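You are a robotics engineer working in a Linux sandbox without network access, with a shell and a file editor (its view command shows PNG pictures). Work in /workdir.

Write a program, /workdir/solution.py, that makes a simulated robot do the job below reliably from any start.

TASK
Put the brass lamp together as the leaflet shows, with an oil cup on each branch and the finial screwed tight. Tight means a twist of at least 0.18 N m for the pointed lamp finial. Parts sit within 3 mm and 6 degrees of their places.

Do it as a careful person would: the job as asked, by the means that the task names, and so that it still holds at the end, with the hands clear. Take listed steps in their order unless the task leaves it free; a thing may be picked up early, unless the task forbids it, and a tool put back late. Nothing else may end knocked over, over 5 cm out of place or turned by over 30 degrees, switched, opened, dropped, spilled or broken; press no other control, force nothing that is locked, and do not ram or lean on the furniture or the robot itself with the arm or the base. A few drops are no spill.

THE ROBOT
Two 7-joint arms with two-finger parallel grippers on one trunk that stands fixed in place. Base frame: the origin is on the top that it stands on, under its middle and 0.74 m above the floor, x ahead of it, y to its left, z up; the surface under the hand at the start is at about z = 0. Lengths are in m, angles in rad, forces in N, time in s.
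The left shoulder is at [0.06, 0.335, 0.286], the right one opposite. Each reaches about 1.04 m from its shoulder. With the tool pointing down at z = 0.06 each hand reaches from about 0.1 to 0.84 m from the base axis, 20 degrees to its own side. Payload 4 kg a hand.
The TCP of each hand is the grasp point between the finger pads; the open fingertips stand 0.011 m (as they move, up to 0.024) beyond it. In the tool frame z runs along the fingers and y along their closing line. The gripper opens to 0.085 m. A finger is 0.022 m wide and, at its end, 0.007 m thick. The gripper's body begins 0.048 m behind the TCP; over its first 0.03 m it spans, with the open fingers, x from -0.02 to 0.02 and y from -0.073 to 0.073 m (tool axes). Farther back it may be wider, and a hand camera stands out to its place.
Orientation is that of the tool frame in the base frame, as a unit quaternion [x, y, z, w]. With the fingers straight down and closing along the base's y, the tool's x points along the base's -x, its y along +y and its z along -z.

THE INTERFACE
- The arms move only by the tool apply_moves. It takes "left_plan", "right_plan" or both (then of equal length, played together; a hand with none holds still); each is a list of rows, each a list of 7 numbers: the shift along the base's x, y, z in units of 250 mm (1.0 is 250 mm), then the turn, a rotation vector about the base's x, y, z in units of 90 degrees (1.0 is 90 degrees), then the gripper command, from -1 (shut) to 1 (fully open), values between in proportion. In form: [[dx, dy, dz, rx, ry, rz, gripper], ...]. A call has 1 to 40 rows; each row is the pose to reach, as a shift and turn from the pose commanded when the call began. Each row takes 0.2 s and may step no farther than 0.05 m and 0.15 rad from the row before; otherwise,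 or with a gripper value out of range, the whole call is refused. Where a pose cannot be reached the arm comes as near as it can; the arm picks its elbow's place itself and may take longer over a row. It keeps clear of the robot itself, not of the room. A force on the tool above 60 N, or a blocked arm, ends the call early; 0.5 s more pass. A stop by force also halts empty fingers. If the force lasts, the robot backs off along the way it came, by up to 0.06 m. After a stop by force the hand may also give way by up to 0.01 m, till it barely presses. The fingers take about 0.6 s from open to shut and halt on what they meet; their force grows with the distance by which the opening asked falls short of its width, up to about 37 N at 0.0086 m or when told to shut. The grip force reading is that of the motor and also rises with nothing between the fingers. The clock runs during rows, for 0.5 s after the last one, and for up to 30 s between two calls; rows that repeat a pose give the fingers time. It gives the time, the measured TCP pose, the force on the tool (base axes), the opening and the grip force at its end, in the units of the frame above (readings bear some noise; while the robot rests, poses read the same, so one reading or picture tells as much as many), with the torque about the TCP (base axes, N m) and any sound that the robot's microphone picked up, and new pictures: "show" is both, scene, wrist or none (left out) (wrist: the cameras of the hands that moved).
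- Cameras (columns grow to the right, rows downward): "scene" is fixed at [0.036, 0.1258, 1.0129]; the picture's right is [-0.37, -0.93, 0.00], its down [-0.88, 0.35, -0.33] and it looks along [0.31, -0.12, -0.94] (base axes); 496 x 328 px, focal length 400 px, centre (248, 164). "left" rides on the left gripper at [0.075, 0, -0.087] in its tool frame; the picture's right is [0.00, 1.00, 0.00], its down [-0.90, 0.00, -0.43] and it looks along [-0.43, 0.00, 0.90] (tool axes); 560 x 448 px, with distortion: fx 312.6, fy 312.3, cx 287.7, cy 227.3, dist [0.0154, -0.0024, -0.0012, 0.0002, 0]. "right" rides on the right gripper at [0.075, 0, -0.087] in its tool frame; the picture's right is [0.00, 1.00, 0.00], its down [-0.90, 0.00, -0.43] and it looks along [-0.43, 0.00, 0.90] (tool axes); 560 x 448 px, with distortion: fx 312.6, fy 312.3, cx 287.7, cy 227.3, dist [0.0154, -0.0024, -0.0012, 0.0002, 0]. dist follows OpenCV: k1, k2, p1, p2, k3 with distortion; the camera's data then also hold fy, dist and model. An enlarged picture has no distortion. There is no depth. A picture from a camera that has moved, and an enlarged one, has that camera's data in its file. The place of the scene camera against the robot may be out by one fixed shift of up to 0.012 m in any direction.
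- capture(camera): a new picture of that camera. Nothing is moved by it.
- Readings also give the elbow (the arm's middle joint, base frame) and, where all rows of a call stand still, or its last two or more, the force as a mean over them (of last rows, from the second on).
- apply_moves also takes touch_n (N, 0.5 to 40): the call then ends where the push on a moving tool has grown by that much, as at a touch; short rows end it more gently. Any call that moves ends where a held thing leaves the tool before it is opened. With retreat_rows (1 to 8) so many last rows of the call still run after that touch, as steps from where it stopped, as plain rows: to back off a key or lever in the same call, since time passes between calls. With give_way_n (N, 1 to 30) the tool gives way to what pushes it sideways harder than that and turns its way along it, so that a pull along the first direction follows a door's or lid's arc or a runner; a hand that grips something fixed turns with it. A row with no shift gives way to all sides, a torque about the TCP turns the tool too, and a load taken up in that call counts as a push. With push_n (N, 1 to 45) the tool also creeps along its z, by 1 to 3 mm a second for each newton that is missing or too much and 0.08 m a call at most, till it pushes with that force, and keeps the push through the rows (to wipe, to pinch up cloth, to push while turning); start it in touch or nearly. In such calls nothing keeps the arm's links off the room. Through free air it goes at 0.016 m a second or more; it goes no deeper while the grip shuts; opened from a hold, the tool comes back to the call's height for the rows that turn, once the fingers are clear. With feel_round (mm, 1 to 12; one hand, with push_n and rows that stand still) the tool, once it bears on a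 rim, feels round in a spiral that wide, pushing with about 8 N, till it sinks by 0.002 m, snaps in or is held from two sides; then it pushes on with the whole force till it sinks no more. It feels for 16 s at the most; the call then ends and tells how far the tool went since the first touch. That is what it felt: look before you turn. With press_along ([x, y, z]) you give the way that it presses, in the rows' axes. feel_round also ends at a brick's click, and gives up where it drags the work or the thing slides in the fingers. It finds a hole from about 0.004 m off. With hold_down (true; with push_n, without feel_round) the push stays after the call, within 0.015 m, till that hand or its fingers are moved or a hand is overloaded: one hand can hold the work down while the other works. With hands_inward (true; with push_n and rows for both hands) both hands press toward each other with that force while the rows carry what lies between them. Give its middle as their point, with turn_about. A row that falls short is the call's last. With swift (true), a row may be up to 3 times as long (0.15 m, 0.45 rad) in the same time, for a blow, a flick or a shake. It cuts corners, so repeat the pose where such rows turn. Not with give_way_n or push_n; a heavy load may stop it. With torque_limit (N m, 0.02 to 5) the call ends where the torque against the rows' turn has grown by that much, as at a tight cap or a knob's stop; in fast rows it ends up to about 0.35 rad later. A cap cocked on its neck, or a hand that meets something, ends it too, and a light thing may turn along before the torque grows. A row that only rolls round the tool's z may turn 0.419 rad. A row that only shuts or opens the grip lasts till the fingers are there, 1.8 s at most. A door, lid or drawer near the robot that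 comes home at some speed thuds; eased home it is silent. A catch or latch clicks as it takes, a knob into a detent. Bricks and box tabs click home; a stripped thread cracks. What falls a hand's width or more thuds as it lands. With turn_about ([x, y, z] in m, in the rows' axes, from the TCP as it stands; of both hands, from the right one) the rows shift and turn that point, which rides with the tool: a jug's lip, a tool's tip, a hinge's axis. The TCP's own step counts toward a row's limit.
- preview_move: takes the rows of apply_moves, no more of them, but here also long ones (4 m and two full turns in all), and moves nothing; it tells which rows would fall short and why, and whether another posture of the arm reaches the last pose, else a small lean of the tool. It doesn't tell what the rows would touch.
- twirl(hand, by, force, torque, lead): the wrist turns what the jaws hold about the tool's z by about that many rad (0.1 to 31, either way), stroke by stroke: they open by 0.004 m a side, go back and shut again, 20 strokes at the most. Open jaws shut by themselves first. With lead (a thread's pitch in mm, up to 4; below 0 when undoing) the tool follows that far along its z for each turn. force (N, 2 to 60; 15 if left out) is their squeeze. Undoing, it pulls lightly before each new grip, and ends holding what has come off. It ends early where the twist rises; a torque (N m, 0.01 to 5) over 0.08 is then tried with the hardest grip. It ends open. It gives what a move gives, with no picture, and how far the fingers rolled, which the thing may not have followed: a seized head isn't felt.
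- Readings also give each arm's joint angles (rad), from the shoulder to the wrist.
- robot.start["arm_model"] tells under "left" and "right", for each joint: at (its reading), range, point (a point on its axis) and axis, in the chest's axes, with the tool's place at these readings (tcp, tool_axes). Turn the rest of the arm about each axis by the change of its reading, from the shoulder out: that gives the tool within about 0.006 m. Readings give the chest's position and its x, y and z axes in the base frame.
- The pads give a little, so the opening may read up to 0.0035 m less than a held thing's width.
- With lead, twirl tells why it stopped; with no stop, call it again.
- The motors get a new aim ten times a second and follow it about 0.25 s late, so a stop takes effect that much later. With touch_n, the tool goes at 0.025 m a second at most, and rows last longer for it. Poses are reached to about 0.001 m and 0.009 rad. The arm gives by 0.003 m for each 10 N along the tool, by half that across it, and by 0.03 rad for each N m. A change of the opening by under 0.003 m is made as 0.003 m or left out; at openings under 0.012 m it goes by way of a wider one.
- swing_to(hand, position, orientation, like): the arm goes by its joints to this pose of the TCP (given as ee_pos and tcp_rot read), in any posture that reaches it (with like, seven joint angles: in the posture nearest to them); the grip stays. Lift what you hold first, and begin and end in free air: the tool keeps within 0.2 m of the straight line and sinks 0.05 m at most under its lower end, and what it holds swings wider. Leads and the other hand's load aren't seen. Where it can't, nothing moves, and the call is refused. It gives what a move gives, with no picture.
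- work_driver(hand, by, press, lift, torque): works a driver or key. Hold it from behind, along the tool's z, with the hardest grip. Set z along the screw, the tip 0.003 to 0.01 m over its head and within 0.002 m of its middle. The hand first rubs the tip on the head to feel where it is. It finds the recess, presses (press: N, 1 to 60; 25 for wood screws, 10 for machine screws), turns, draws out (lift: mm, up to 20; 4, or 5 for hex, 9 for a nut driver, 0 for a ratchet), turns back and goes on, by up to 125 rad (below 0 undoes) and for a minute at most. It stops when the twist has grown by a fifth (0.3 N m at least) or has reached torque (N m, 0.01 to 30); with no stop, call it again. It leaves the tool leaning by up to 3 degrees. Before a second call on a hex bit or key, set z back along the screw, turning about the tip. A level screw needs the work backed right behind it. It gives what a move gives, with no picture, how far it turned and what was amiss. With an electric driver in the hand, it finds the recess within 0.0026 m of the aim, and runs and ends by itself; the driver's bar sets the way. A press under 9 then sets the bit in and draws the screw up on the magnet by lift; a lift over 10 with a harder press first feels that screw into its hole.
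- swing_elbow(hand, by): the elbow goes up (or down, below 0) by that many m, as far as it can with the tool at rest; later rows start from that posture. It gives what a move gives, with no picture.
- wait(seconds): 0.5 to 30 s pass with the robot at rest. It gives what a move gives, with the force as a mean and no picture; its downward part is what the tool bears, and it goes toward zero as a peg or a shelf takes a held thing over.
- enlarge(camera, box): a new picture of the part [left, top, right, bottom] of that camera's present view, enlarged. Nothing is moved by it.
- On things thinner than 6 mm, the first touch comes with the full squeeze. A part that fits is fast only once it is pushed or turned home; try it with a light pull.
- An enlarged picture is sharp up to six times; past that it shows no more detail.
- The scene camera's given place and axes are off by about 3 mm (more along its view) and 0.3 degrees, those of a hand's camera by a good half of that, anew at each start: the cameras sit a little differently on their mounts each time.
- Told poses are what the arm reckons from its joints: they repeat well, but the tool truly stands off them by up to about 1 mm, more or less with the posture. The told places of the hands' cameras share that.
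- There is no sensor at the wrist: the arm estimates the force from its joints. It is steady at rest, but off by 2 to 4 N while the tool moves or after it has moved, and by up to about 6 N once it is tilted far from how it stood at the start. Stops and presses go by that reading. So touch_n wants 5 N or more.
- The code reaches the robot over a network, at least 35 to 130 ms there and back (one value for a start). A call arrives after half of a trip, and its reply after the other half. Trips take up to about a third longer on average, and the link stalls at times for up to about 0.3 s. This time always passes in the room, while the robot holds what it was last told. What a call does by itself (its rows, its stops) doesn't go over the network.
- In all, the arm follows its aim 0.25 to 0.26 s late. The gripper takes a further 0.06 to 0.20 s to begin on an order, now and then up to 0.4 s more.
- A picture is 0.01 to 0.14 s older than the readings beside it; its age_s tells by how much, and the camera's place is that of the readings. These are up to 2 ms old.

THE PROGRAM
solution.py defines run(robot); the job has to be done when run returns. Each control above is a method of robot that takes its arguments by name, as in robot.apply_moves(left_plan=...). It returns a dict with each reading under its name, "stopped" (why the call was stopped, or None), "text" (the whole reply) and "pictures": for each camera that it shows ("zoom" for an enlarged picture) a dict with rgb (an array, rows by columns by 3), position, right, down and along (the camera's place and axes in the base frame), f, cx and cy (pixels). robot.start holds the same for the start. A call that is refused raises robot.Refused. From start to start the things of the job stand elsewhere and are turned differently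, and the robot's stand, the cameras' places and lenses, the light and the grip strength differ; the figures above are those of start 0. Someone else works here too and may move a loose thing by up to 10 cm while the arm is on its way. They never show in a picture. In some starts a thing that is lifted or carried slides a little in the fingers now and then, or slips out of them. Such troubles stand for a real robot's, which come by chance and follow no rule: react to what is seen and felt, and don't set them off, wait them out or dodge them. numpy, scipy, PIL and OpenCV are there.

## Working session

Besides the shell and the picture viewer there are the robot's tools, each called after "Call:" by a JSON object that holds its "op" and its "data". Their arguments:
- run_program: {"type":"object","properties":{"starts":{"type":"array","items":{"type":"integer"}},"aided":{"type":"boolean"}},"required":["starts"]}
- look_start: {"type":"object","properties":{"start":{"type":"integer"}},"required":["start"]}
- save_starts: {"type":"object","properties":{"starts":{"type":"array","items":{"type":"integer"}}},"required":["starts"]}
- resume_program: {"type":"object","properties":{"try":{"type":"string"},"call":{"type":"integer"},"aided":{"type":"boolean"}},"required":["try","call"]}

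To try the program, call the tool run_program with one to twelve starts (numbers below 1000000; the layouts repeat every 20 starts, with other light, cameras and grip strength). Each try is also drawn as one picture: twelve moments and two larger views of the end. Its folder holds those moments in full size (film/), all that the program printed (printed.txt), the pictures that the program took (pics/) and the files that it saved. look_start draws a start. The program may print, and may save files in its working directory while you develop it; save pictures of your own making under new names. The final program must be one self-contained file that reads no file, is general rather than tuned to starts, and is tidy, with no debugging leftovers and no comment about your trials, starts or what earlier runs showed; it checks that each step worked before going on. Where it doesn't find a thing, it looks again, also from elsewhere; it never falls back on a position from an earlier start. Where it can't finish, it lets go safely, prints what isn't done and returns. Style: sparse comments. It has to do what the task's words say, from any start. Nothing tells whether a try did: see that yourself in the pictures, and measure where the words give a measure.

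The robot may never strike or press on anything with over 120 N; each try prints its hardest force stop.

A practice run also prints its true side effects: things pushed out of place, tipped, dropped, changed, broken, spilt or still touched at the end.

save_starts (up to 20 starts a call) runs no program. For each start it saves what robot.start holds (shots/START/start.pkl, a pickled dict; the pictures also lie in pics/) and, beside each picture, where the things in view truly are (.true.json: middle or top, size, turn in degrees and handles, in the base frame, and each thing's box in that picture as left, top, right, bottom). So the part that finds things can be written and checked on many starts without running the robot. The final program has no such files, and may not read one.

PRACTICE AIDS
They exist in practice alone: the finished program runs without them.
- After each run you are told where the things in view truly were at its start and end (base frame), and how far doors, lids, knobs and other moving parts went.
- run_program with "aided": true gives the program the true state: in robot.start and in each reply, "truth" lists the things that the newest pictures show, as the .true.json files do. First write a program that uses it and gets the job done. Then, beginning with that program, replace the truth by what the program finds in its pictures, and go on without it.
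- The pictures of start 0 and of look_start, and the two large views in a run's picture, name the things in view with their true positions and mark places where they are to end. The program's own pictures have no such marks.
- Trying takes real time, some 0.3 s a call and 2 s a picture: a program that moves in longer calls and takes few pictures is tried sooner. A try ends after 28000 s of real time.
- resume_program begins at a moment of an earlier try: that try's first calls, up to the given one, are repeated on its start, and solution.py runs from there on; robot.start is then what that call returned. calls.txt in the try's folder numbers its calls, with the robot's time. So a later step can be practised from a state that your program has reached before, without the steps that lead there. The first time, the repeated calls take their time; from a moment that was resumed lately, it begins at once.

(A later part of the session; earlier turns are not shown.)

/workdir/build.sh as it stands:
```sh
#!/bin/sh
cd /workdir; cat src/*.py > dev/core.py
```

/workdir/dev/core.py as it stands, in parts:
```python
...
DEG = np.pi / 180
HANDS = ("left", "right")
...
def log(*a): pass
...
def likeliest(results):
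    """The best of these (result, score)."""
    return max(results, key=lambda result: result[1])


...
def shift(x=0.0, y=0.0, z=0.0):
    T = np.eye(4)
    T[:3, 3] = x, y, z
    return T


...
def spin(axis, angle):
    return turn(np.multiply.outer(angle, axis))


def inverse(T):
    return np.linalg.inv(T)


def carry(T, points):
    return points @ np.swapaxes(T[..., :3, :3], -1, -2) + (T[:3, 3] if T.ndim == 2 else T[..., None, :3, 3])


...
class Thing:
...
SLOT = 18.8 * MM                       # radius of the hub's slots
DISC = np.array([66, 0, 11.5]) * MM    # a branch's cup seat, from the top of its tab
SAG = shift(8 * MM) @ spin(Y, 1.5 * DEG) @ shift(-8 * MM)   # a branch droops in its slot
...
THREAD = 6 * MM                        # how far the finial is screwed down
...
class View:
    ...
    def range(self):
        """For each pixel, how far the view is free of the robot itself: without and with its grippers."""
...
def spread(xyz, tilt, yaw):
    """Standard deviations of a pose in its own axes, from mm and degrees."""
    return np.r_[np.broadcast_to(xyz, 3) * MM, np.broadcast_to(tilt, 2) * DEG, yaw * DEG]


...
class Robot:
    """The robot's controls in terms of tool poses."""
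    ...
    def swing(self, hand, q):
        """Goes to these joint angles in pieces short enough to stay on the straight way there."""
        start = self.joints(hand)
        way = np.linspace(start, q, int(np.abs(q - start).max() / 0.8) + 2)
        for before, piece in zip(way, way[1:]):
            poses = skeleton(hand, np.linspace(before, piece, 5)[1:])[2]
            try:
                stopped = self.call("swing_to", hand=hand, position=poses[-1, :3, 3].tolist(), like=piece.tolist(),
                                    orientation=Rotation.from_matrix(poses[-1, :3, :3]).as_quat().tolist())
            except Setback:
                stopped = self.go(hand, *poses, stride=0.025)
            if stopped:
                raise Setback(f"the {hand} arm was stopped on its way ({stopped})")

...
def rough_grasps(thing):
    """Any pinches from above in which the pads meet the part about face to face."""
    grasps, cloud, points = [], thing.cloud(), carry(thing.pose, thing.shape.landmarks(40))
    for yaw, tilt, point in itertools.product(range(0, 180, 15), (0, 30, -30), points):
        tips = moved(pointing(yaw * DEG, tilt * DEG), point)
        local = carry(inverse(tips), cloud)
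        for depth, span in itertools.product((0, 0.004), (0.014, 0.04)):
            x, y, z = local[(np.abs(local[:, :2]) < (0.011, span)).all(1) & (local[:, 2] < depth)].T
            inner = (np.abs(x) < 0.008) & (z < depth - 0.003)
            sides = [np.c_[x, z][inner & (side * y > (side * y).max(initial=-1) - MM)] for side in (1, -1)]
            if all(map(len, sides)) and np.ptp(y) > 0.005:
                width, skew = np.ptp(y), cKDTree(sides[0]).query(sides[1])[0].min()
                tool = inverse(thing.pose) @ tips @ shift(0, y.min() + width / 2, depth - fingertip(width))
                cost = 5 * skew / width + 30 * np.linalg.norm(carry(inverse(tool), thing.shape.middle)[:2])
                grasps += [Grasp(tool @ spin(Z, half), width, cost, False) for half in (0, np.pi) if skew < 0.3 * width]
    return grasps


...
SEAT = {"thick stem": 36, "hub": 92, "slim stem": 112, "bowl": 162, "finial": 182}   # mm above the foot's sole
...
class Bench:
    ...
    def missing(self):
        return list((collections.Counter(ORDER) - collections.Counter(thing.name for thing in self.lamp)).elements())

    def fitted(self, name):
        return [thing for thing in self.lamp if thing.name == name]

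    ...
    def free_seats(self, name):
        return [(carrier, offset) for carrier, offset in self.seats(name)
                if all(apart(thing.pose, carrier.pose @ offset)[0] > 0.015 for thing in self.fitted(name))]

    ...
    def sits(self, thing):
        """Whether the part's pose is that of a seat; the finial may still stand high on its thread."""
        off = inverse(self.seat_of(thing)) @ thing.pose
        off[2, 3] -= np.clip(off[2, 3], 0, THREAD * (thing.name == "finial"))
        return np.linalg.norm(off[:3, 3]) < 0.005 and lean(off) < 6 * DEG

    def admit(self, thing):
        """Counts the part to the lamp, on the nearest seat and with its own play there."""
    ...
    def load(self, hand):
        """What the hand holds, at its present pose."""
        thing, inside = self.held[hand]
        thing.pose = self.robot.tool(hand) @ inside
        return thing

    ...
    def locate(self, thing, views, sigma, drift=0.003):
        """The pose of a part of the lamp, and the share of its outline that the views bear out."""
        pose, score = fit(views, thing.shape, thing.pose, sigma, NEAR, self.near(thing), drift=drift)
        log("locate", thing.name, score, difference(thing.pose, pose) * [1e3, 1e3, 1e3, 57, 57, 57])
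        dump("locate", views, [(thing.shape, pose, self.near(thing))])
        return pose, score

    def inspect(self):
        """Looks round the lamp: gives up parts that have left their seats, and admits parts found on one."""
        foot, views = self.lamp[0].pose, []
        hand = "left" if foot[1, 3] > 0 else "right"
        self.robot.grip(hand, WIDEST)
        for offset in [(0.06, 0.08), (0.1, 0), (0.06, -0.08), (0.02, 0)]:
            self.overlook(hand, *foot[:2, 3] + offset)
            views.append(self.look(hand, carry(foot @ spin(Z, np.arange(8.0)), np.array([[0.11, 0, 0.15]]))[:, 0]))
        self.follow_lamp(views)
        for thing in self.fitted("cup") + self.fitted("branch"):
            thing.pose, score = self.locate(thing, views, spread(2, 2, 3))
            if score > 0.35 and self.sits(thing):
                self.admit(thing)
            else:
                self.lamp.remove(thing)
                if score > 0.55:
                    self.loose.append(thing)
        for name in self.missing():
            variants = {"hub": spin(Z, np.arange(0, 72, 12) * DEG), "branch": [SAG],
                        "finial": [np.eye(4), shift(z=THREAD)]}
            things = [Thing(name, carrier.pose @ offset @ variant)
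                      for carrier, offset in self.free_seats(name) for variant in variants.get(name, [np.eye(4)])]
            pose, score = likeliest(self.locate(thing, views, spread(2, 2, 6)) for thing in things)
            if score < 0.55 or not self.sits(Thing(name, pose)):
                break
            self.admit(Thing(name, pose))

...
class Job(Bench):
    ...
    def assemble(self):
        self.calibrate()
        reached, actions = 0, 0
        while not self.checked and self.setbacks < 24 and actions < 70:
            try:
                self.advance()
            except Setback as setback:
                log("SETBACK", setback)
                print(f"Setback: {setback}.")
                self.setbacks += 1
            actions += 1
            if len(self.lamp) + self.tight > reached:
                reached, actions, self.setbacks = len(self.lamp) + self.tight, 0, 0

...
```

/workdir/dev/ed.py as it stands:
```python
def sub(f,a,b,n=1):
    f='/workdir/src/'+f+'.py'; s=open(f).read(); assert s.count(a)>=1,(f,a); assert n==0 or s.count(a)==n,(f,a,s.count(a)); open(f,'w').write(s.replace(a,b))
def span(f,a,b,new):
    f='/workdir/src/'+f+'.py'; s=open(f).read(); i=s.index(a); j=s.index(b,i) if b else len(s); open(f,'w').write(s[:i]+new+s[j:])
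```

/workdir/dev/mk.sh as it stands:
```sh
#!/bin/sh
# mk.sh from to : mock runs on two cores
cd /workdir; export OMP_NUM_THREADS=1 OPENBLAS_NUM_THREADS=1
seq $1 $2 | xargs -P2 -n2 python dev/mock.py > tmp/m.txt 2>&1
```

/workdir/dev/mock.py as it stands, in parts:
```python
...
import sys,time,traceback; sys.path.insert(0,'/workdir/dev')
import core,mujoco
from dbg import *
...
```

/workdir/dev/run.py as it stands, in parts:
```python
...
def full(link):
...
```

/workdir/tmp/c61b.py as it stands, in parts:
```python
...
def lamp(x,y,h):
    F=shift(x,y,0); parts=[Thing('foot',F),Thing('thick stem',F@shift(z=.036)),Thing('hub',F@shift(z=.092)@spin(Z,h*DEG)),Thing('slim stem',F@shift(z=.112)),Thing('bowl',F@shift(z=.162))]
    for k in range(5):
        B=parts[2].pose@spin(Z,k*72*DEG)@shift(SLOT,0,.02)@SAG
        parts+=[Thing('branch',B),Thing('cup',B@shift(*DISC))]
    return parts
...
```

```bash
cd /workdir; python - <<'E'
import sys; sys.path.insert(0,'dev')
from ed import *
sub('f_plan','''            if all(map(len, sides)) and np.ptp(y) > 0.005:
''','''            if all(map(len, sides)) and np.ptp(y) > 0.005 and np.abs(y).max() < span - 0.003:
''')
sub('f_plan','''                cost = 5 * skew / width + 30 * np.linalg.norm(carry(inverse(tool), thing.shape.middle)[:2])
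''','''                cost = 5 * skew / width + 30 * np.linalg.norm(carry(inverse(tool), thing.shape.middle)[:2])
                cost += 400 * (width - np.ptp(y[inner]))
''')
sub('f_plan','(0, 0.004), (0.014, 0.04)','(0, 0.004), (0.017, 0.04)')
E
./build.sh; OMP_NUM_THREADS=1 python tmp/p61.py; python -V; cat dev/run.py
```

```text
-114 -1 ('shift', 'left') 0.9 w 28.3 open 42 tilt 0 tips [ 241.  -160.1   17.4] in part [-1.7 -0.3 27.4] y [0.04 1.   0.08] 9s
-114 0.5 ('shift', 'left') 0.9 w 28.3 open 42 tilt 0 tips [ 241.  -160.1   17.4] in part [-1.7 -0.3 27.4] y [0.04 1.   0.08] 6s
-114 2 ('shift', 'left') 0.9 w 28.3 open 42 tilt 0 tips [ 241.  -160.1   17.4] in part [-1.7 -0.3 27.4] y [0.04 1.   0.08] 6s
-132 -1 ('shift', 'left') 1.2 w 28.3 open 42 tilt 0 tips [ 241.  -160.1   17.4] in part [-1.7 -0.3 27.4] y [0.04 1.   0.08] 8s
-132 0.5 ('shift', 'left') 1.2 w 28.3 open 42 tilt 0 tips [ 241.  -160.1   17.4] in part [-1.7 -0.3 27.4] y [0.04 1.   0.08] 8s
-132 2 ('shift', 'left') 1.2 w 28.3 open 42 tilt 0 tips [ 241.  -160.1   17.4] in part [-1.7 -0.3 27.4] y [0.04 1.   0.08] 7s
-150 -1 ('shift', 'left') 1.8 w 55.0 open 69 tilt 0 tips [ 242.8 -160.2    1.8] in part [14.  -1.2 28. ] y [-0.14  0.19  0.97] 12s
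-150 0.5 ('shift', 'left') 1.7 w 29.7 open 44 tilt 0 tips [ 237.  -162.8   15.5] in part [-0.2  3.1 31.1] y [ 0.11  0.9  -0.43] 11s
-150 2 ('shift', 'left') 1.5 w 29.7 open 44 tilt 0 tips [ 237.  -162.8   15.5] in part [-0.2  3.1 31.1] y [ 0.11  0.9  -0.43] 9s
-168 -1 ('shift', 'left') 1.2 w 55.0 open 69 tilt 0 tips [ 242.8 -160.2    1.8] in part [14.  -1.2 28. ] y [-0.14  0.19  0.97] 9s
-168 0.5 ('shift', 'left') 1.2 w 55.0 open 69 tilt 0 tips [ 242.8 -160.2    1.8] in part [14.  -1.2 28. ] y [-0.14  0.19  0.97] 8s
-168 2 ('shift', 'left') 1.2 w 55.0 open 69 tilt 0 tips [ 242.8 -160.2    1.8] in part [14.  -1.2 28. ] y [-0.14  0.19  0.97] 7s
Python 3.13.15
"""dev harness: logging, dumps, checkpoints"""
import sys,time,os,pickle,traceback,json
sys.path.insert(0,'/workdir/dev')
import dbg,core
from dbg import *
class Link:
    def __init__(s,l,n=0): s._l=l; s.n=n; s.start=l.start; s.Refused=l.Refused; s.clock=0; s.last=l.start; s.tr=open('trace.txt','w',buffering=1)
    def __getattr__(s,k):
        def f(**a):
            s.n+=1; t=s.clock; h=a.get('hand') or ('left' if 'left_plan' in a else 'right')
            try: r=getattr(s._l,k)(**a)
            except s.Refused as e:
                s.n-=1; core.log('REFUSED',k,h,str(e)[:100],np.array(s.last[h+'_joint angles']),np.array(a.get('like',[0])),np.array(s.last[core.OTHER[h]+'_joint angles'])); raise
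            s.clock=r.get('clock',s.clock)
            if 'clock' in r:
                s.last=r
                print(s.n,k,h,f'{s.clock-t:.1f}s',fmt(np.array(r[h+'_ee_pos'])),fmt(np.array(r[h+'_joint angles'])),'F',fmt(np.array(r[h+'_ft_force'])),'gap',r[h+'_finger_gap'],'dq '+fmt(np.abs(np.array(a['like'])-r[h+'_joint angles']).max()) if 'like' in a else {x:y for x,y in a.items() if 'plan' not in x},file=s.tr)
                if 'ound' in r['text']: core.log('SOUND',[x for x in r['text'].splitlines() if 'ound' in x])
            if r.get('stopped'): core.log('STOP',k,r['stopped'])
            return r
        return f
def fmt(x):
    if isinstance(x,(float,np.floating)): return f'{x:.4g}'
    if isinstance(x,np.ndarray): return np.array2string(x,precision=3 if abs(x).max()<1 else 2,suppress_small=True,max_line_width=300)
    if isinstance(x,tuple): return '('+' '.join(map(fmt,x))+')'
    return str(x)
def setup(link,n=0,pics=True):
    L=Link(link,n); f=open('log.txt','w',buffering=1); t0=time.time()
    core.log=lambda *a: print(f'[{L.n} {L.clock:.0f}s {time.time()-t0:.0f}r]',*map(fmt,a),file=f)
    core.trace=lambda *a: print('     ',*map(fmt,a),file=L.tr)
    os.makedirs('d',exist_ok=True)
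    def dump(name,views,*rest):
        if name=='survey':
            al=views+[v for z in rest[1] for v in z]; cs=[v.cache for v in al]
            for v in al: v.cache={}
            pickle.dump((views,*rest),open(f'survey{L.n}.pkl','wb'))
            for v,c in zip(al,cs): v.cache=c
        elif pics:
            try: cv2.imwrite(f'd/{L.n:04d}_{name}.jpg',np.hstack([cv2.resize(draw(v,[tuple(t) for t in rest[0]],f'{L.n} {name}'),(560,448)) for v in views]))
            except Exception as e: core.log('dump failed',e)
    core.dump=dump
    return L
def save(job,tag):
    l=job.robot.link; job.robot.link=None
    pickle.dump((l.n,job),open(f'state_{tag}.pkl','wb')); job.robot.link=l; core.log('STATE',tag,l.n)
def restore(link,path):
    n,job=pickle.load(open(path,'rb')); job.robot.link=setup(link,n)
    for t in job.trays+job.lamp+job.loose+[t for t,_ in job.held.values()]: t.shape=SHAPES[t.name]
    if not hasattr(job.robot,'aim'): job.robot.aim={h:job.robot.tool(h) for h in HANDS}; job.stale=False; job.surveys=1; job.parked=set()
    return job
def loop(job,until=lambda: False,most=6):
    k=len(job.lamp)
    while job.missing() and not until():
        try:
            job.advance(); save(job,job.robot.link.n)
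            if len(job.lamp)>k: job.setbacks=0; k=len(job.lamp)
        except Setback as e:
            core.log('SETBACK',e,' < '.join(f'{x.name}:{x.lineno}' for x in traceback.extract_tb(e.__traceback__)[::-1])); job.setbacks+=1
            if job.setbacks>=most: raise
def guard(f):
    try: f()
    except Exception: e=sys.exc_info()[1]; core.log('EXC',repr(e),' < '.join(f'{x.name}:{x.lineno}' for x in traceback.extract_tb(e.__traceback__)[::-1])); print(repr(e)[:200])
def full(link):
    L=setup(link); lg=core.log
    def log(*a):
        if a[0]=='SETBACK': a=(*a,' < '.join(f'{x.name}:{x.lineno}' for x in traceback.extract_tb(a[1].__traceback__)[::-1]))
        lg(*a)
    core.log=log
    adv=core.Job.advance
    def advance(job):
        try: adv(job)
        finally: save(job,L.n)
    core.Job.advance=advance
    guard(lambda: core.run(L)); lg('END cpu',time.process_time())
```

```bash
cd /workdir; python - <<'E'
import sys; sys.path.insert(0,'dev')
from ed import *
sub('h_job','''            yield
        except Setback:
''','''            yield
        except Exception:
''')
sub('h_job','''            except Setback as setback:
                log("SETBACK", setback)
                print(f"Setback: {setback}.")
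''','''            except Exception as setback:
                log("SETBACK", setback)
                print(f"Setback: {setback}.")
                self.stale |= not isinstance(setback, Setback)
''')
E
./build.sh
cat > dev/cov.py <<'E'
"""line coverage of dev/core.py, appended to tmp/cov/<pid>.txt as source text"""
import sys,os,linecache
os.makedirs('/workdir/tmp/cov',exist_ok=True); f=open(f'/workdir/tmp/cov/{os.getpid()}_{os.urandom(2).hex()}.txt','a',buffering=1); M=sys.monitoring; M.use_tool_id(4,'cov')
def line(code,n):
    if code.co_filename.endswith('core.py') and 'workdir' in code.co_filename: print(code.co_qualname.split('.<')[0],'|',linecache.getline(code.co_filename,n).strip(),file=f)
    return M.DISABLE
M.register_callback(4,M.events.LINE,line); M.set_events(4,M.events.LINE)
E
cat > dev/covrep.py <<'E'
import glob,types
seen={l.rstrip('\n') for f in glob.glob('/workdir/tmp/cov/*.txt') for l in open(f)}
src=open('/workdir/dev/core.py').read(); L=src.split('\n'); out={}
def walk(c):
    for _,_,n in c.co_lines():
        if n and c.co_qualname!='<module>' and n!=c.co_firstlineno:
            q=c.co_qualname.split('.<')[0]
            if q+' | '+L[n-1].strip() not in seen and not q.startswith('<'): out[n]=q
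    for k in c.co_consts:
        if isinstance(k,types.CodeType): walk(k)
walk(compile(src,'core','exec'))
for n in sorted(out): print(n,out[n],'|',L[n-1].strip()[:130])
E
cat > dev/t61.py <<'E'
import sys; sys.path.insert(0,'/workdir/dev')
import cov
from run import *
def go(link):
    init=core.Job.__init__
    def start(j,l):
        init(j,l)
        trays,foot,wall,_=pickle.load(open('/workdir/tmp/scene_030_start61.pkl','rb'))
        j.trays=[Thing(n,p) for n,p in trays]; j.wall=wall; j.surveys=1
        F=shift(*foot[:2,3]); parts=[Thing('foot',F),Thing('thick stem',F@shift(z=.036)),Thing('hub',F@shift(z=.092)@spin(Z,-114*DEG))]
        Bs=[parts[2].pose@spin(Z,k*72*DEG)@shift(SLOT,0,.02)@SAG for k in range(5)]
        j.lamp=parts+[Thing('branch',B) for B in Bs]+[Thing('cup',B@shift(*DISC)) for B in Bs]+[Thing('slim stem',F@shift(z=.112))]
    def robot_init(r,l):
        l.start={**l.wait(seconds=0.5),'pictures':{h:l.capture(camera=h)['pictures'][h] for h in HANDS}}
        old(r,l)
    old=core.Robot.__init__; core.Robot.__init__=robot_init
    core.Job.__init__=start
    full(link)
E
cat > solution.py <<'E'
import sys; sys.path.insert(0,'/workdir/dev')
from t61 import go
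def run(link): go(link)
E
sed -n '930,945p' runs/030_start61/calls.txt
```

```text
930 1116.5 s enlarge
931 1117.6 s apply_moves
932 1120.0 s apply_moves
933 1121.3 s apply_moves
934 1122.7 s apply_moves
935 1123.8 s apply_moves
936 1125.4 s apply_moves
937 1128.4 s swing_to
938 1130.0 s swing_to
939 1132.7 s swing_to
940 1135.5 s swing_to
941 1136.4 s apply_moves
942 1136.5 s enlarge
943 1139.2 s swing_to
944 1140.1 s apply_moves
945 1140.2 s enlarge
```

Call:
{"op": "resume_program", "data": {"try": "030_start61", "call": 941}}

```text
start 61: the program ran to its end; ended at 4076 s after 1968 calls; force stops 0; side effects: none; picture: runs/033_start61/film.png
truly, at the start (base frame, m): lamp foot middle [0.368, -0.052, 0.097], turned 77.0 degrees; thick lamp stem middle [0.274, -0.242, 0.032], turned -15.0 degrees; five-slot lamp hub middle [0.248, -0.312, 0.014], turned -90.0 degrees; slim lamp stem middle [0.125, -0.235, 0.025], turned 21.0 degrees; wide oil bowl middle [0.238, -0.403, 0.014], turned -4.0 degrees; lamp branch middle [0.27, 0.358, 0.018], turned 93.0 degrees; small oil cup middle [0.148, -0.326, 0.014], turned 140.0 degrees; lamp branch middle [0.21, 0.239, 0.019], turned 35.0 degrees; small oil cup middle [0.35, -0.331, 0.018], turned -32.0 degrees; lamp branch middle [0.333, 0.358, 0.016], turned -132.0 degrees; small oil cup middle [0.333, -0.432, 0.018], turned -90.0 degrees; lamp branch middle [0.289, 0.123, 0.021], turned -144.0 degrees; small oil cup middle [0.418, -0.312, 0.018], turned -90.0 degrees; lamp branch middle [0.39, 0.258, 0.021], turned 86.0 degrees; small oil cup middle [0.438, -0.238, 0.018], turned -138.0 degrees; pointed lamp finial middle [0.242, -0.161, 0.014], turned 121.0 degrees
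truly, at the end (base frame, m): lamp foot middle [0.368, -0.052, 0.097], turned 77.0 degrees; five-slot lamp hub middle [0.368, -0.052, 0.102], turned -107.0 degrees; wide oil bowl middle [0.368, -0.052, 0.172], turned -11.0 degrees; small oil cup middle [0.367, 0.034, 0.136], turned 136.0 degrees; lamp branch middle [0.402, -0.096, 0.113], turned -53.0 degrees; small oil cup middle [0.449, -0.025, 0.136], turned -59.0 degrees; lamp branch middle [0.336, -0.097, 0.113], turned -125.0 degrees; small oil cup middle [0.286, -0.026, 0.136], turned -92.0 degrees; lamp branch middle [0.315, -0.035, 0.113], turned 163.0 degrees; small oil cup middle [0.25, 0.067, 0.014], turned -73.0 degrees; lamp branch middle [0.367, 0.004, 0.113], turned 91.0 degrees; small oil cup middle [0.42, -0.121, 0.136], turned -128.0 degrees; pointed lamp finial middle [0.343, -0.256, 0.031], turned 22.0 degrees; yellow t-shirt middle [0.204, 0.717, 0.028], its own corners (two of the hem, then the upper outer ends) [[0.181, 0.666, 0.001], [0.126, 0.768, 0.002], [0.122, 0.761, 0.002], [0.251, 0.693, 0.001]], the middle of its top edge [0.262, 0.765, 0.005], 19% lying open
Setback: no branch is to be seen.
Setback: no branch is to be seen.
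Setback: no branch is to be seen.
Setback: no branch is to be seen.
Setback: no branch is to be seen.
Setback: no branch is to be seen.
Setback: no branch is to be seen.
Setback: no branch is to be seen.
Setback: no branch is to be seen.
Setback: no branch is to be seen.
Setback: no branch is to be seen.
Setback: no branch is to be seen.
Setback: no branch is to be seen.
Setback: no branch is to be seen.
Setback: no branch is to be seen.
Setback: no branch is to be seen.
Setback: no branch is to be seen.
Setback: no branch is to be seen.
Setback: no branch is to be seen.
Setback: no branch is to be seen.
Setback: no branch is to be seen.
Setback: no branch is to be seen.
Setback: no branch is to be seen.
Setback: no branch is to be seen.
Not done: branch not fitted, cup not fitted, cup not fitted, bowl not fitted, finial not fitted, finial not tight.
```

```bash
cd /workdir; cp tmp/keep_v5.py solution.py; head -60 runs/033_start61/log.txt | cut -c1-170; ls runs/033_start61/d | head -30
```

```text
[7 1140s 4r] calibrate left 0.8768 [ 1.59 -0.61 -0.32  0.8  -1.47  1.23]
[9 1140s 5r] calibrate right 0.8634 [ 0.82  0.01 -1.62  0.41 -1.21 -0.63]
[53 1195s 35r] find lamp [0.2   0.712 0.   ] 0.04655 0.2174 [-156.27  758.     -0.04    0.01   -0.01    2.  ]
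[53 1195s 37r] find lamp [ 0.368 -0.052  0.   ] 0.5004 0.6949 [ -0.52   0.59   0.22  -0.12  -0.02 -11.24]
[53 1195s 40r] find lamp [0.236 0.664 0.   ] 0.05842 0.3104 [-133.81  731.04   -0.06   -0.02   -0.01 -119.95]
[53 1195s 43r] find lamp [ 0.369 -0.052  0.   ] 0.5003 0.6949 [ -0.52   0.59   0.22  -0.12  -0.01 -11.24]
[67 1221s 57r] lamp 0.4786 [ 0.37  0.32  1.89  0.1   0.13 -0.05]
[67 1221s 57r] locate cup 0.0764 [-0.59 -0.62 -0.48 -1.73  0.72  0.04]
[67 1221s 57r] locate cup 0.9056 [ 0.66 -0.14 -1.66 -0.13  0.23  1.51]
[67 1221s 58r] locate cup 0.9242 [-0.05  0.1  -1.24  0.33  0.41  0.74]
[67 1221s 58r] locate cup 0.8739 [ 0.68  0.47 -1.45 -0.19  0.24 -0.1 ]
[67 1221s 58r] locate cup 0.839 [ 0.82 -0.22 -1.23 -0.22  0.65  1.08]
[67 1221s 58r] locate branch 0.4979 [ 0.369 -0.396 -0.411  0.13  -0.147  0.12 ]
[67 1221s 58r] locate branch 0.4267 [ 0.031  0.421  0.48   0.484  0.85  -0.087]
[67 1221s 59r] locate branch 0.4359 [ 0.27   0.125  0.513  0.1   -0.136 -0.103]
[67 1221s 59r] locate branch 0.4054 [ 0.469 -0.044 -0.032 -0.651  0.242  0.193]
[67 1221s 59r] locate branch 0.3315 [ 0.844  0.006 -0.952  0.012  0.194  0.12 ]
[67 1221s 60r] locate branch 0.3303 [ 0.846  0.003 -0.948  0.019  0.21   0.125]
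[87 1254s 77r] clump 89 [0.251 0.067 0.026] cup 0.6396
[87 1254s 81r] clump 25 [ 0.343 -0.256  0.025] finial 0.321
[87 1254s 81r] STATE 87 87
[87 1254s 81r] STATE 87 87
[87 1254s 81r] SETBACK no branch is to be seen advance:1891 < advance:71 < assemble:1904
[129 1314s 115r] find lamp [0.196 0.712 0.   ] 0.04364 0.2793 [-336.07  714.55   -2.42    0.14   -0.   -153.58]
[129 1314s 117r] find lamp [ 0.368 -0.06   0.   ] 0.5234 0.7079 [-0.03 -0.66 -1.75 -0.08 -0.12 -0.01]
[129 1314s 119r] find lamp [0.232 0.664 0.   ] 0.06405 0.3454 [-280.34  683.09   -2.38    0.14   -0.05 -119.44]
[129 1314s 120r] find lamp [ 0.369 -0.051  0.002] 0.5234 0.7084 [-0.02 -0.66 -1.75 -0.08 -0.12 -0.01]
[143 1339s 135r] lamp 0.5541 [0.044 0.458 0.524 0.045 0.119 0.035]
[143 1339s 135r] locate cup 0.9096 [-0.06 -0.04 -0.45 -0.15  0.25  1.35]
[143 1339s 135r] locate cup 0.9234 [-0.021 -0.007 -0.047  0.295  0.342  0.331]
[143 1339s 135r] locate cup 0.8698 [ 0.132  0.104 -0.37  -0.133  0.132  0.057]
[143 1339s 135r] locate cup 0.8387 [ 0.34 -0.06 -0.42 -0.26  0.44  1.18]
[143 1339s 136r] locate branch 0.4987 [ 0.506 -0.589  0.139  0.176 -0.219  0.041]
[143 1339s 136r] locate branch 0.4347 [-0.08  0.5   1.73  0.48  0.88 -0.18]
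[143 1339s 136r] locate branch 0.4394 [ 0.14  0.24  1.37  0.27  0.17 -0.  ]
[143 1339s 137r] locate branch 0.4043 [ 0.548  0.15   0.782 -0.623  0.212 -0.15 ]
[143 1339s 137r] locate branch 0.3282 [ 1.06  0.17 -0.23  0.13  0.27 -0.06]
[168 1384s 159r] clump 85 [0.251 0.068 0.026] cup 0.737
[168 1384s 163r] clump 23 [ 0.345 -0.256  0.027] finial 0.3175
[168 1384s 163r] STATE 168 168
[168 1384s 163r] STATE 168 168
[168 1384s 163r] SETBACK no branch is to be seen advance:1891 < advance:71 < assemble:1904
[211 1442s 198r] find lamp [0.22  0.684 0.   ] 0.07044 0.3701 [-290.58  694.71   -0.69    0.14    0.03 -145.96]
[211 1442s 201r] find lamp [ 0.368 -0.056  0.   ] 0.5308 0.6992 [-0.345 -0.449 -0.742 -0.024 -0.118 -0.117]
[211 1442s 202r] find lamp [0.196 0.744 0.   ] 0.05823 0.2968 [-315.81  754.81   -0.68    0.09   -0.05  -54.8 ]
[211 1442s 205r] find lamp [ 0.369 -0.052  0.001] 0.524 0.6995 [-0.362 -0.431 -0.746 -0.039 -0.109 -0.118]
[225 1468s 220r] lamp 0.5327 [0.261 0.75  0.377 0.07  0.133 0.116]
[225 1468s 220r] locate cup 0.9049 [-0.031 -0.048 -0.193 -0.111  0.243  0.426]
[225 1468s 221r] locate cup 0.9213 [-0.073  0.058  0.18   0.309  0.334 -0.025]
[225 1468s 221r] locate cup 0.872 [ 0.023  0.079 -0.127 -0.125  0.157  0.105]
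[225 1468s 221r] locate branch 0.5071 [ 0.594 -0.668  0.198  0.214 -0.209 -0.007]
[225 1468s 221r] locate branch 0.4255 [-0.19  0.45  1.82  0.48  1.05 -0.07]
[225 1468s 222r] locate branch 0.4341 [ 0.14  0.27  1.48  0.23 -0.06 -0.03]
[225 1468s 222r] locate branch 0.4019 [ 0.601  0.208  0.77  -0.654  0.212  0.078]
[225 1468s 222r] locate branch 0.2682 [ 0.834  0.092 -0.207  0.107  0.043  0.003]
[250 1506s 244r] clump 89 [0.252 0.069 0.026] cup 0.7217
[250 1506s 248r] clump 29 [ 0.343 -0.257  0.023] finial 0.3512
[250 1506s 248r] STATE 250 250
[250 1506s 248r] STATE 250 250
[250 1506s 248r] SETBACK no branch is to be seen advance:1891 < advance:71 < assemble:1904
0067_lamp.jpg
0067_locate.jpg
0143_lamp.jpg
0143_locate.jpg
0225_lamp.jpg
0225_locate.jpg
0308_lamp.jpg
0308_locate.jpg
0387_lamp.jpg
0387_locate.jpg
0467_lamp.jpg
0467_locate.jpg
0545_lamp.jpg
0545_locate.jpg
0621_lamp.jpg
0621_locate.jpg
0703_lamp.jpg
0703_locate.jpg
0793_lamp.jpg
0793_locate.jpg
0877_lamp.jpg
0877_locate.jpg
0955_lamp.jpg
0955_locate.jpg
1042_lamp.jpg
1042_locate.jpg
1122_lamp.jpg
1122_locate.jpg
1204_lamp.jpg
1204_locate.jpg
```

```bash
cd /workdir; python - <<'E'
import glob,re,collections
for f in sorted(glob.glob('/workdir/runs/02[1-3]_start*/log.txt')):
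    G=collections.OrderedDict()
    for l in open(f,errors='ignore'):
        m=re.match(r'\[(\d+) .*?\] locate (\D+) (\S+) ',l)
        if m: G.setdefault(m[1],[]).append((m[2],float(m[3])))
    for k,v in G.items():
        if len(v)>=2: print(f.split('/')[-2],k,' '.join(f'{n[:2]}{s*100:.0f}' for n,s in v))
E
```

```text
021_start3 380 br62 br61 br6 br4 br4
021_start3 644 br61 br61 br60 br6 br5
021_start3 806 br62 br61 br62 br57 br4
021_start3 920 br61 br61 br61 br57 br5
021_start3 1037 br61 br61 br62 br56 br5
021_start3 1154 br63 br61 br62 br58 br5
021_start3 1277 br63 br61 br61 br56 br5
021_start3 1396 br63 br61 br62 br56 br5
021_start3 1508 br62 br61 br61 br57 br5
021_start3 1627 br62 br61 br61 br55 br5
021_start3 1744 br62 br60 br60 br57 br5
021_start3 1871 br63 br60 br62 br58 br5
021_start3 1996 br61 br62 br62 br58 br5
021_start4 331 br6 br9 br5 br6 br7
021_start4 744 br63 br63 br64 br64 br5
021_start5 293 br5 br5 br4 br5 br7
021_start5 479 br5 br6 br6 br6 br6
021_start5 779 br60 br62 br5 br5 br6
021_start5 954 br60 br62 br5 br5 br6
021_start5 1101 br61 br62 br5 br6 br6
021_start5 1329 br60 br61 br63 br5 br7
021_start5 1953 cu89 cu80 cu91 cu87 cu81 br61 br59 br59 br57 br51
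021_start6 511 br60 br62 br62 br61 br6
021_start6 622 br60 br62 br62 br62 br6
021_start6 735 br61 br63 br61 br62 br6
021_start6 852 br61 br63 br62 br61 br6
021_start6 970 br62 br63 br62 br61 br6
021_start6 1084 br61 br64 br62 br61 br5
021_start6 1196 br63 br62 br61 br62 br5
021_start6 1314 br60 br64 br63 br61 br6
021_start6 1433 br61 br63 br62 br63 br6
021_start6 1552 br61 br62 br62 br62 br6
021_start6 1669 br61 br63 br62 br63 br5
021_start7 316 br6 br8 br6 br6 br6
021_start7 503 br5 br7 br5 br5 br6
021_start7 826 br63 br61 br6 br7 br6
021_start7 1026 br63 br60 br60 br7 br6
021_start7 1230 br64 br61 br59 br7 br5
021_start7 1845 cu91 cu86 cu84 cu85 cu90 br64 br54 br47 br64 br54
021_start8 329 br7 br6 br5 br5 br6
022_start10 411 br58 br6 br5 br6 br5
022_start10 685 br58 br58 br56 br6 br5
022_start10 890 br57 br58 br57 br57 br4
022_start10 1409 cu79 cu64 cu83 cu66 cu73 br59 br54 br47 br52 br60
022_start11 538 br67 br64 br64 br62 br4
022_start11 1096 cu89 cu90 cu85 cu89 cu83 br61 br62 br62 br60 br64
022_start12 745 cu90 cu92 cu86 cu90 br51 br62 br52 br55 br52 cu6
022_start12 988 cu91 cu91 cu84 cu89 cu84 br56 br64 br52 br61 br56 fi27 fi26
022_start12 1122 cu91 cu92 cu83 cu89 cu84 br56 br63 br51 br61 br56
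022_start13 751 cu88 cu89 cu84 cu84 br55 br53 br49 br62 br57 cu5
022_start13 848 cu89 cu89 cu85 cu84 br55 br52 br50 br60 br57 cu5
022_start13 1108 cu88 cu89 cu84 cu84 cu84 br57 br53 br49 br62 br63 fi28 fi29
022_start13 1265 cu88 cu89 cu84 cu84 cu83 br57 br53 br50 br63 br64
022_start14 469 br61 br60 br62 br6 br5
022_start14 656 br61 br60 br63 br57 br5
022_start14 985 cu86 cu91 cu84 br52 br63 br56 br57 br59 cu8 cu4
022_start14 1291 cu84 cu91 cu83 cu91 cu88 br52 br61 br62 br51 br63 fi27 fi26
022_start14 1431 cu84 cu92 cu83 cu91 cu87 br53 br58 br61 br49 br64
022_start15 678 br67 br64 br60 br64 br8
022_start15 1215 cu91 cu83 cu91 cu86 cu87 br59 br62 br61 br66 br56
022_start16 511 br60 br58 br60 br61 br6
022_start16 1040 cu83 cu70 cu73 cu88 cu81 br52 br61 br59 br57 br56
022_start9 575 br60 br56 br59 br62 br5
022_start9 855 cu90 cu84 br52 br56 br50 br62 br62 cu4 cu7 cu6
022_start9 1205 cu89 cu82 cu84 cu87 cu79 br57 br50 br48 br64 br63 fi26 fi27
022_start9 1349 cu89 cu83 cu84 cu88 cu79 br59 br50 br48 br64 br63
023_start17 795 cu88 cu87 cu78 cu80 br58 br52 br56 br63 br57 cu7
023_start17 1103 cu89 cu87 cu75 cu79 cu84 br63 br54 br59 br62 br64
023_start18 905 cu80 cu79 cu63 cu64 cu72 br58 br54 br45 br57 br62
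023_start19 484 br60 br61 br61 br60 br5
023_start19 627 br61 br62 br62 br60 br6
023_start19 1173 cu90 cu90 cu77 cu79 cu83 br53 br61 br62 br61 br51
023_start20 383 br66 br60 br5 br5 br6
023_start20 680 br66 br60 br60 br63 br6
023_start20 807 br66 br61 br59 br63 br5
023_start20 1020 br67 br61 br60 br62 br61 cu4 cu5 cu6 cu7 cu7
023_start20 1503 cu83 cu90 cu77 cu78 cu80 br57 br56 br57 br62 br63
023_start23 325 br60 br6 br5 br7 br5
023_start23 826 cu91 cu84 cu86 br52 br63 br60 br57 br54 cu7 cu7
023_start23 1078 cu91 cu86 cu87 cu89 cu91 br53 br54 br50 br59 br56 bo13
023_start23 1272 cu91 cu85 cu87 cu90 cu91 br54 br58 br51 br65 br61
023_start24 908 cu89 cu89 cu86 cu80 cu81 br59 br61 br65 br54 br64
023_start26 547 br63 br64 br62 br59 br5
023_start26 1122 cu92 cu87 cu85 cu92 cu88 br54 br65 br62 br51 br62
023_start28 257 hu9 hu10 hu10 hu9 hu10 hu10
023_start28 771 br55 br61 br60 br6 br7
023_start28 988 br56 br61 br60 br60 br6
023_start28 1229 cu77 br55 br62 br55 br59 br61 cu5 cu5 cu4 cu7
023_start28 1484 cu76 cu89 cu88 cu76 br44 br57 br55 br51 br61 cu6
023_start28 1765 cu77 cu88 cu88 cu76 cu80 br46 br62 br61 br51 br60
```

View /workdir/runs/033_start61/d/0067_locate.jpg

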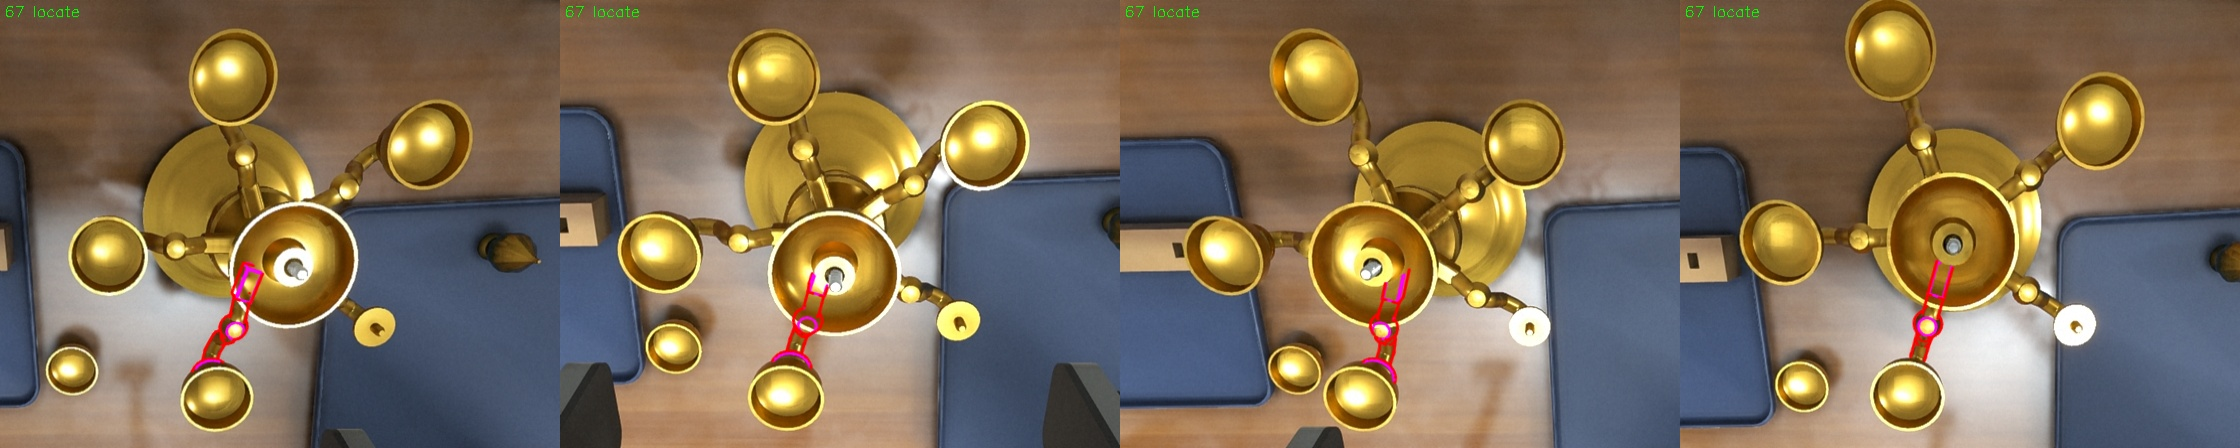

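```bash
cd /workdir; python - <<'E'
import sys; sys.path.insert(0,'dev')
from ed import *
span('g_bench','''        for thing in self.fitted("cup") + self.fitted("branch"):''',None,'''        variants = {"hub": spin(Z, np.arange(0, 72, 12) * DEG), "branch": [SAG], "finial": [np.eye(4), shift(z=THREAD)]}
        for name in dict.fromkeys(self.missing()):
            for carrier, offset in self.free_seats(name):
                things = [Thing(name, carrier.pose @ offset @ variant) for variant in variants.get(name, [np.eye(4)])]
                pose, score = likeliest(self.locate(thing, views, spread(2, 2, 6)) for thing in things)
                if score > (0.35 if name == "branch" else 0.55) and self.sits(Thing(name, pose)):
                    self.admit(Thing(name, pose))
            if name in SEAT and name in self.missing():
                break
        for thing in self.fitted("cup") + self.fitted("branch"):
            thing.pose, score = self.locate(thing, views, spread(2, 2, 3))
            if score > 0.25 and self.sits(thing):
                self.admit(thing)
            else:
                self.lamp.remove(thing)
                if score > 0.5:
                    self.loose.append(thing)
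''')
sub('g_bench','''"""Looks round the lamp: gives up parts that have left their seats, and admits parts found on one."""''','''"""Looks round the lamp: admits parts found on a seat, and gives up those that have left theirs."""''')
E
./build.sh
cat > solution.py <<'E'
import sys; sys.path.insert(0,'/workdir/dev')
from t61 import go
def run(link): go(link)
E
```

```text
(no output)
```

Call:
{"op": "resume_program", "data": {"try": "030_start61", "call": 941}}

```text
start 61: the program ran to its end; ended at 1627 s after 234 calls; force stops 0; side effects: none; picture: runs/034_start61/film.png
truly, at the start (base frame, m): lamp foot middle [0.368, -0.052, 0.097], turned 77.0 degrees; thick lamp stem middle [0.274, -0.242, 0.032], turned -15.0 degrees; five-slot lamp hub middle [0.248, -0.312, 0.014], turned -90.0 degrees; slim lamp stem middle [0.125, -0.235, 0.025], turned 21.0 degrees; wide oil bowl middle [0.238, -0.403, 0.014], turned -4.0 degrees; lamp branch middle [0.27, 0.358, 0.018], turned 93.0 degrees; small oil cup middle [0.148, -0.326, 0.014], turned 140.0 degrees; lamp branch middle [0.21, 0.239, 0.019], turned 35.0 degrees; small oil cup middle [0.35, -0.331, 0.018], turned -32.0 degrees; lamp branch middle [0.333, 0.358, 0.016], turned -132.0 degrees; small oil cup middle [0.333, -0.432, 0.018], turned -90.0 degrees; lamp branch middle [0.289, 0.123, 0.021], turned -144.0 degrees; small oil cup middle [0.418, -0.312, 0.018], turned -90.0 degrees; lamp branch middle [0.39, 0.258, 0.021], turned 86.0 degrees; small oil cup middle [0.438, -0.238, 0.018], turned -138.0 degrees; pointed lamp finial middle [0.242, -0.161, 0.014], turned 121.0 degrees
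truly, at the end (base frame, m): lamp foot middle [0.368, -0.052, 0.097], turned 77.0 degrees; thick lamp stem middle [0.368, -0.052, 0.064], turned -17.0 degrees; five-slot lamp hub middle [0.368, -0.052, 0.102], turned -107.0 degrees; wide oil bowl middle [0.368, -0.052, 0.172], turned -11.0 degrees; lamp branch middle [0.421, -0.034, 0.113], turned 19.0 degrees; small oil cup middle [0.367, 0.034, 0.136], turned 136.0 degrees; lamp branch middle [0.402, -0.096, 0.113], turned -53.0 degrees; small oil cup middle [0.449, -0.024, 0.136], turned -59.0 degrees; lamp branch middle [0.336, -0.097, 0.113], turned -125.0 degrees; small oil cup middle [0.286, -0.026, 0.136], turned -92.0 degrees; lamp branch middle [0.315, -0.035, 0.113], turned 163.0 degrees; small oil cup middle [0.318, -0.122, 0.136], turned -69.0 degrees; lamp branch middle [0.367, 0.004, 0.113], turned 91.0 degrees; small oil cup middle [0.42, -0.121, 0.136], turned -128.0 degrees; pointed lamp finial middle [0.368, -0.052, 0.209], turned 14.0 degrees; yellow t-shirt middle [0.204, 0.717, 0.028], its own corners (two of the hem, then the upper outer ends) [[0.181, 0.666, 0.001], [0.126, 0.768, 0.002], [0.122, 0.761, 0.002], [0.251, 0.693, 0.001]], the middle of its top edge [0.262, 0.765, 0.005], 19% lying open
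The lamp is together and the finial is tight.
```

```bash
cd /workdir; python dev/final.py tmp/solution_035.py; cp tmp/solution_035.py solution.py; sed -i 's/^import core,mujoco/import cov,core,mujoco/' dev/mock.py; cp tmp/m.txt tmp/m_old.txt; timeout 570 sh dev/mk.sh 0 7; cat tmp/m_old.txt; echo; cat tmp/m.txt
```

```text
unused arg plan_picking _ 1502
1926 lines
Setback: the branch cannot be fitted with this grip.
Setback: the cup has slipped out of the left hand.
2 OK 102s sw99 huR0 brR2 relay brL3 relay brR4 relay brR4 relay brL1 rest !branch cannot be fitted with t@deliver brR4 relay cuL0 !cup~lef@fetch cuR0 cuR1 rest cuR0 slL1 boL0 fiR1 rest fiL0
Setback: the branch cannot be fitted with this grip.
Setback: the branch cannot be fitted with this grip.
Setback: the branch has slipped out of the right hand.
Setback: the branch has slipped out of the left hand.
Setback: the branch has slipped out of the right hand.
0 OK 144s sw121 huL1 brR3 relay brL1 rest !branch cannot be fitted with t@deliver brL1 rest !branch cannot be fitted with t@deliver brR3 relay brL2 relay brL5 relay !branch~@deliver brL4 relay !branch~@deliver brR3 relay brL3 relay !branch~@deliver brR4 relay cuL0 cuR0 slL1 boL0 fiL1
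Setback: the hub has slipped out of the left hand.
3 OK 75s sw75 huL1 !hub~lef@fetch huR1 brL4 relay brR3 relay brL4 relay brL2 relay cuR0 slR0 boR0 fiL2 rest fiR1
Setback: the branch has slipped out of the left hand.
Setback: the bowl has slipped out of the right hand.
Setback: the finial has slipped out of the right hand.
1 OK 117s sw99 thR1 huR0 brR1 relay brL4 relay brL7 !branch~@fetch brL4 relay brL1 relay brL1 relay cuR0 cuR1 slR0 boR0 !bowl~ri@fetch boR0 fiR1 rest fiR1 !finial~@fetch fiR1 rest fiR1

Setback: the branch cannot be fitted with this grip.
Setback: the cup has slipped out of the left hand.
2 OK 104s sw84 huR0 brR3 relay brL3 relay brR4 relay brR4 relay brL2 rest !branch cannot be fitted with t@deliver brR4 relay cuL0 !cup~lef@fetch cuR0 cuR1 rest cuR0 slL1 boL0 fiR1 rest fiL0
Setback: the branch cannot be fitted with this grip.
Setback: the branch cannot be fitted with this grip.
Setback: the branch has slipped out of the left hand.
Setback: the branch has slipped out of the left hand.
Setback: the branch has slipped out of the right hand.
Setback: the branch cannot be fitted with this grip.
0 OK 154s sw134 huL1 brR3 relay brL1 rest !branch cannot be fitted with t@deliver brL3 relay brL2 rest !branch cannot be fitted with t@deliver brL2 relay brR4 relay !branch~@deliver brL4 relay !branch~@deliver brL6 relay !branch~@deliver brR4 relay brL1 rest !branch cannot be fitted with t@deliver brL4 relay cuR0 cuL0 slL0 boL0 fiL1
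Setback: the hub has slipped out of the left hand.
3 OK 76s sw74 huL1 !hub~lef@fetch huR1 brL4 relay brR3 relay brL4 relay brL2 relay cuR0 slR0 boR0 fiL2 rest fiR1
Setback: the branch has slipped out of the left hand.
Setback: the bowl has slipped out of the right hand.
Setback: the finial has slipped out of the right hand.
1 OK 92s sw94 thR1 huR0 brR1 relay brL4 relay brL7 !branch~@fetch brL5 relay brL1 relay brR1 relay cuR0 cuR1 slR0 boR0 !bowl~ri@fetch boR1 fiR1 rest fiR1 !finial~@fetch fiR1 rest fiR1
Setback: the finial has slipped out of the right hand.
4 OK 94s sw78 huR1 brL1 relay brR7 relay brL1 relay brL3 relay brR4 relay cuL0 slL0 boL0 fiR0 !finial~@fetch fiL4 rest fiL1
Setback: the branch cannot be fitted with this grip.
Setback: the branch has slipped out of the left hand.
Setback: the branch has slipped out of the left hand.
Setback: the branch has slipped out of the right hand.
6 OK 107s sw111 huL1 brL4 relay brL4 relay brL7 relay brR2 rest !branch cannot be fitted with t@deliver brR4 relay !branch~@deliver brL4 !branch~@fetch brR4 relay brR4 !branch~@fetch brL4 relay cuR0 cuL0 slL0 boL0 fiL1
Setback: the hub has slipped out of the right hand.
Setback: the branch cannot be fitted with this grip.
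Setback: the branch has slipped out of the left hand.
5 OK 86s sw101 thR1 huR0 !hub~rig@fetch huR1 brR2 relay brR3 relay brL4 relay brL4 relay brL2 rest !branch cannot be fitted with t@deliver brL4 !branch~@fetch brR5 relay cuL0 cuR0 cuL1 slL0 boL0 fiL3 rest fiL0
Setback: the branch has slipped out of the left hand.
Setback: the branch has slipped out of the right hand.
Setback: the branch has slipped out of the left hand.
Setback: the branch has slipped out of the left hand.
Setback: the branch cannot be fitted with this grip.
7 OK 123s sw124 thR1 huR0 brR2 relay !branch~@deliver brR3 relay !branch~@deliver brL3 relay brR3 relay !branch~@deliver brR2 relay !branch~@deliver brL4 relay brR6 relay brR7 relay brL2 rest !branch cannot be fitted with t@deliver brR4 relay cuR0 cuR1 slR0 boR0 fiR1 rest fiR1
```

```bash
cd /workdir; cat > solution.py <<'E'
import sys; sys.path.insert(0,'/workdir/dev')
import cov
from run import full
def run(link): full(link)
E
```

```text
(no output)
```

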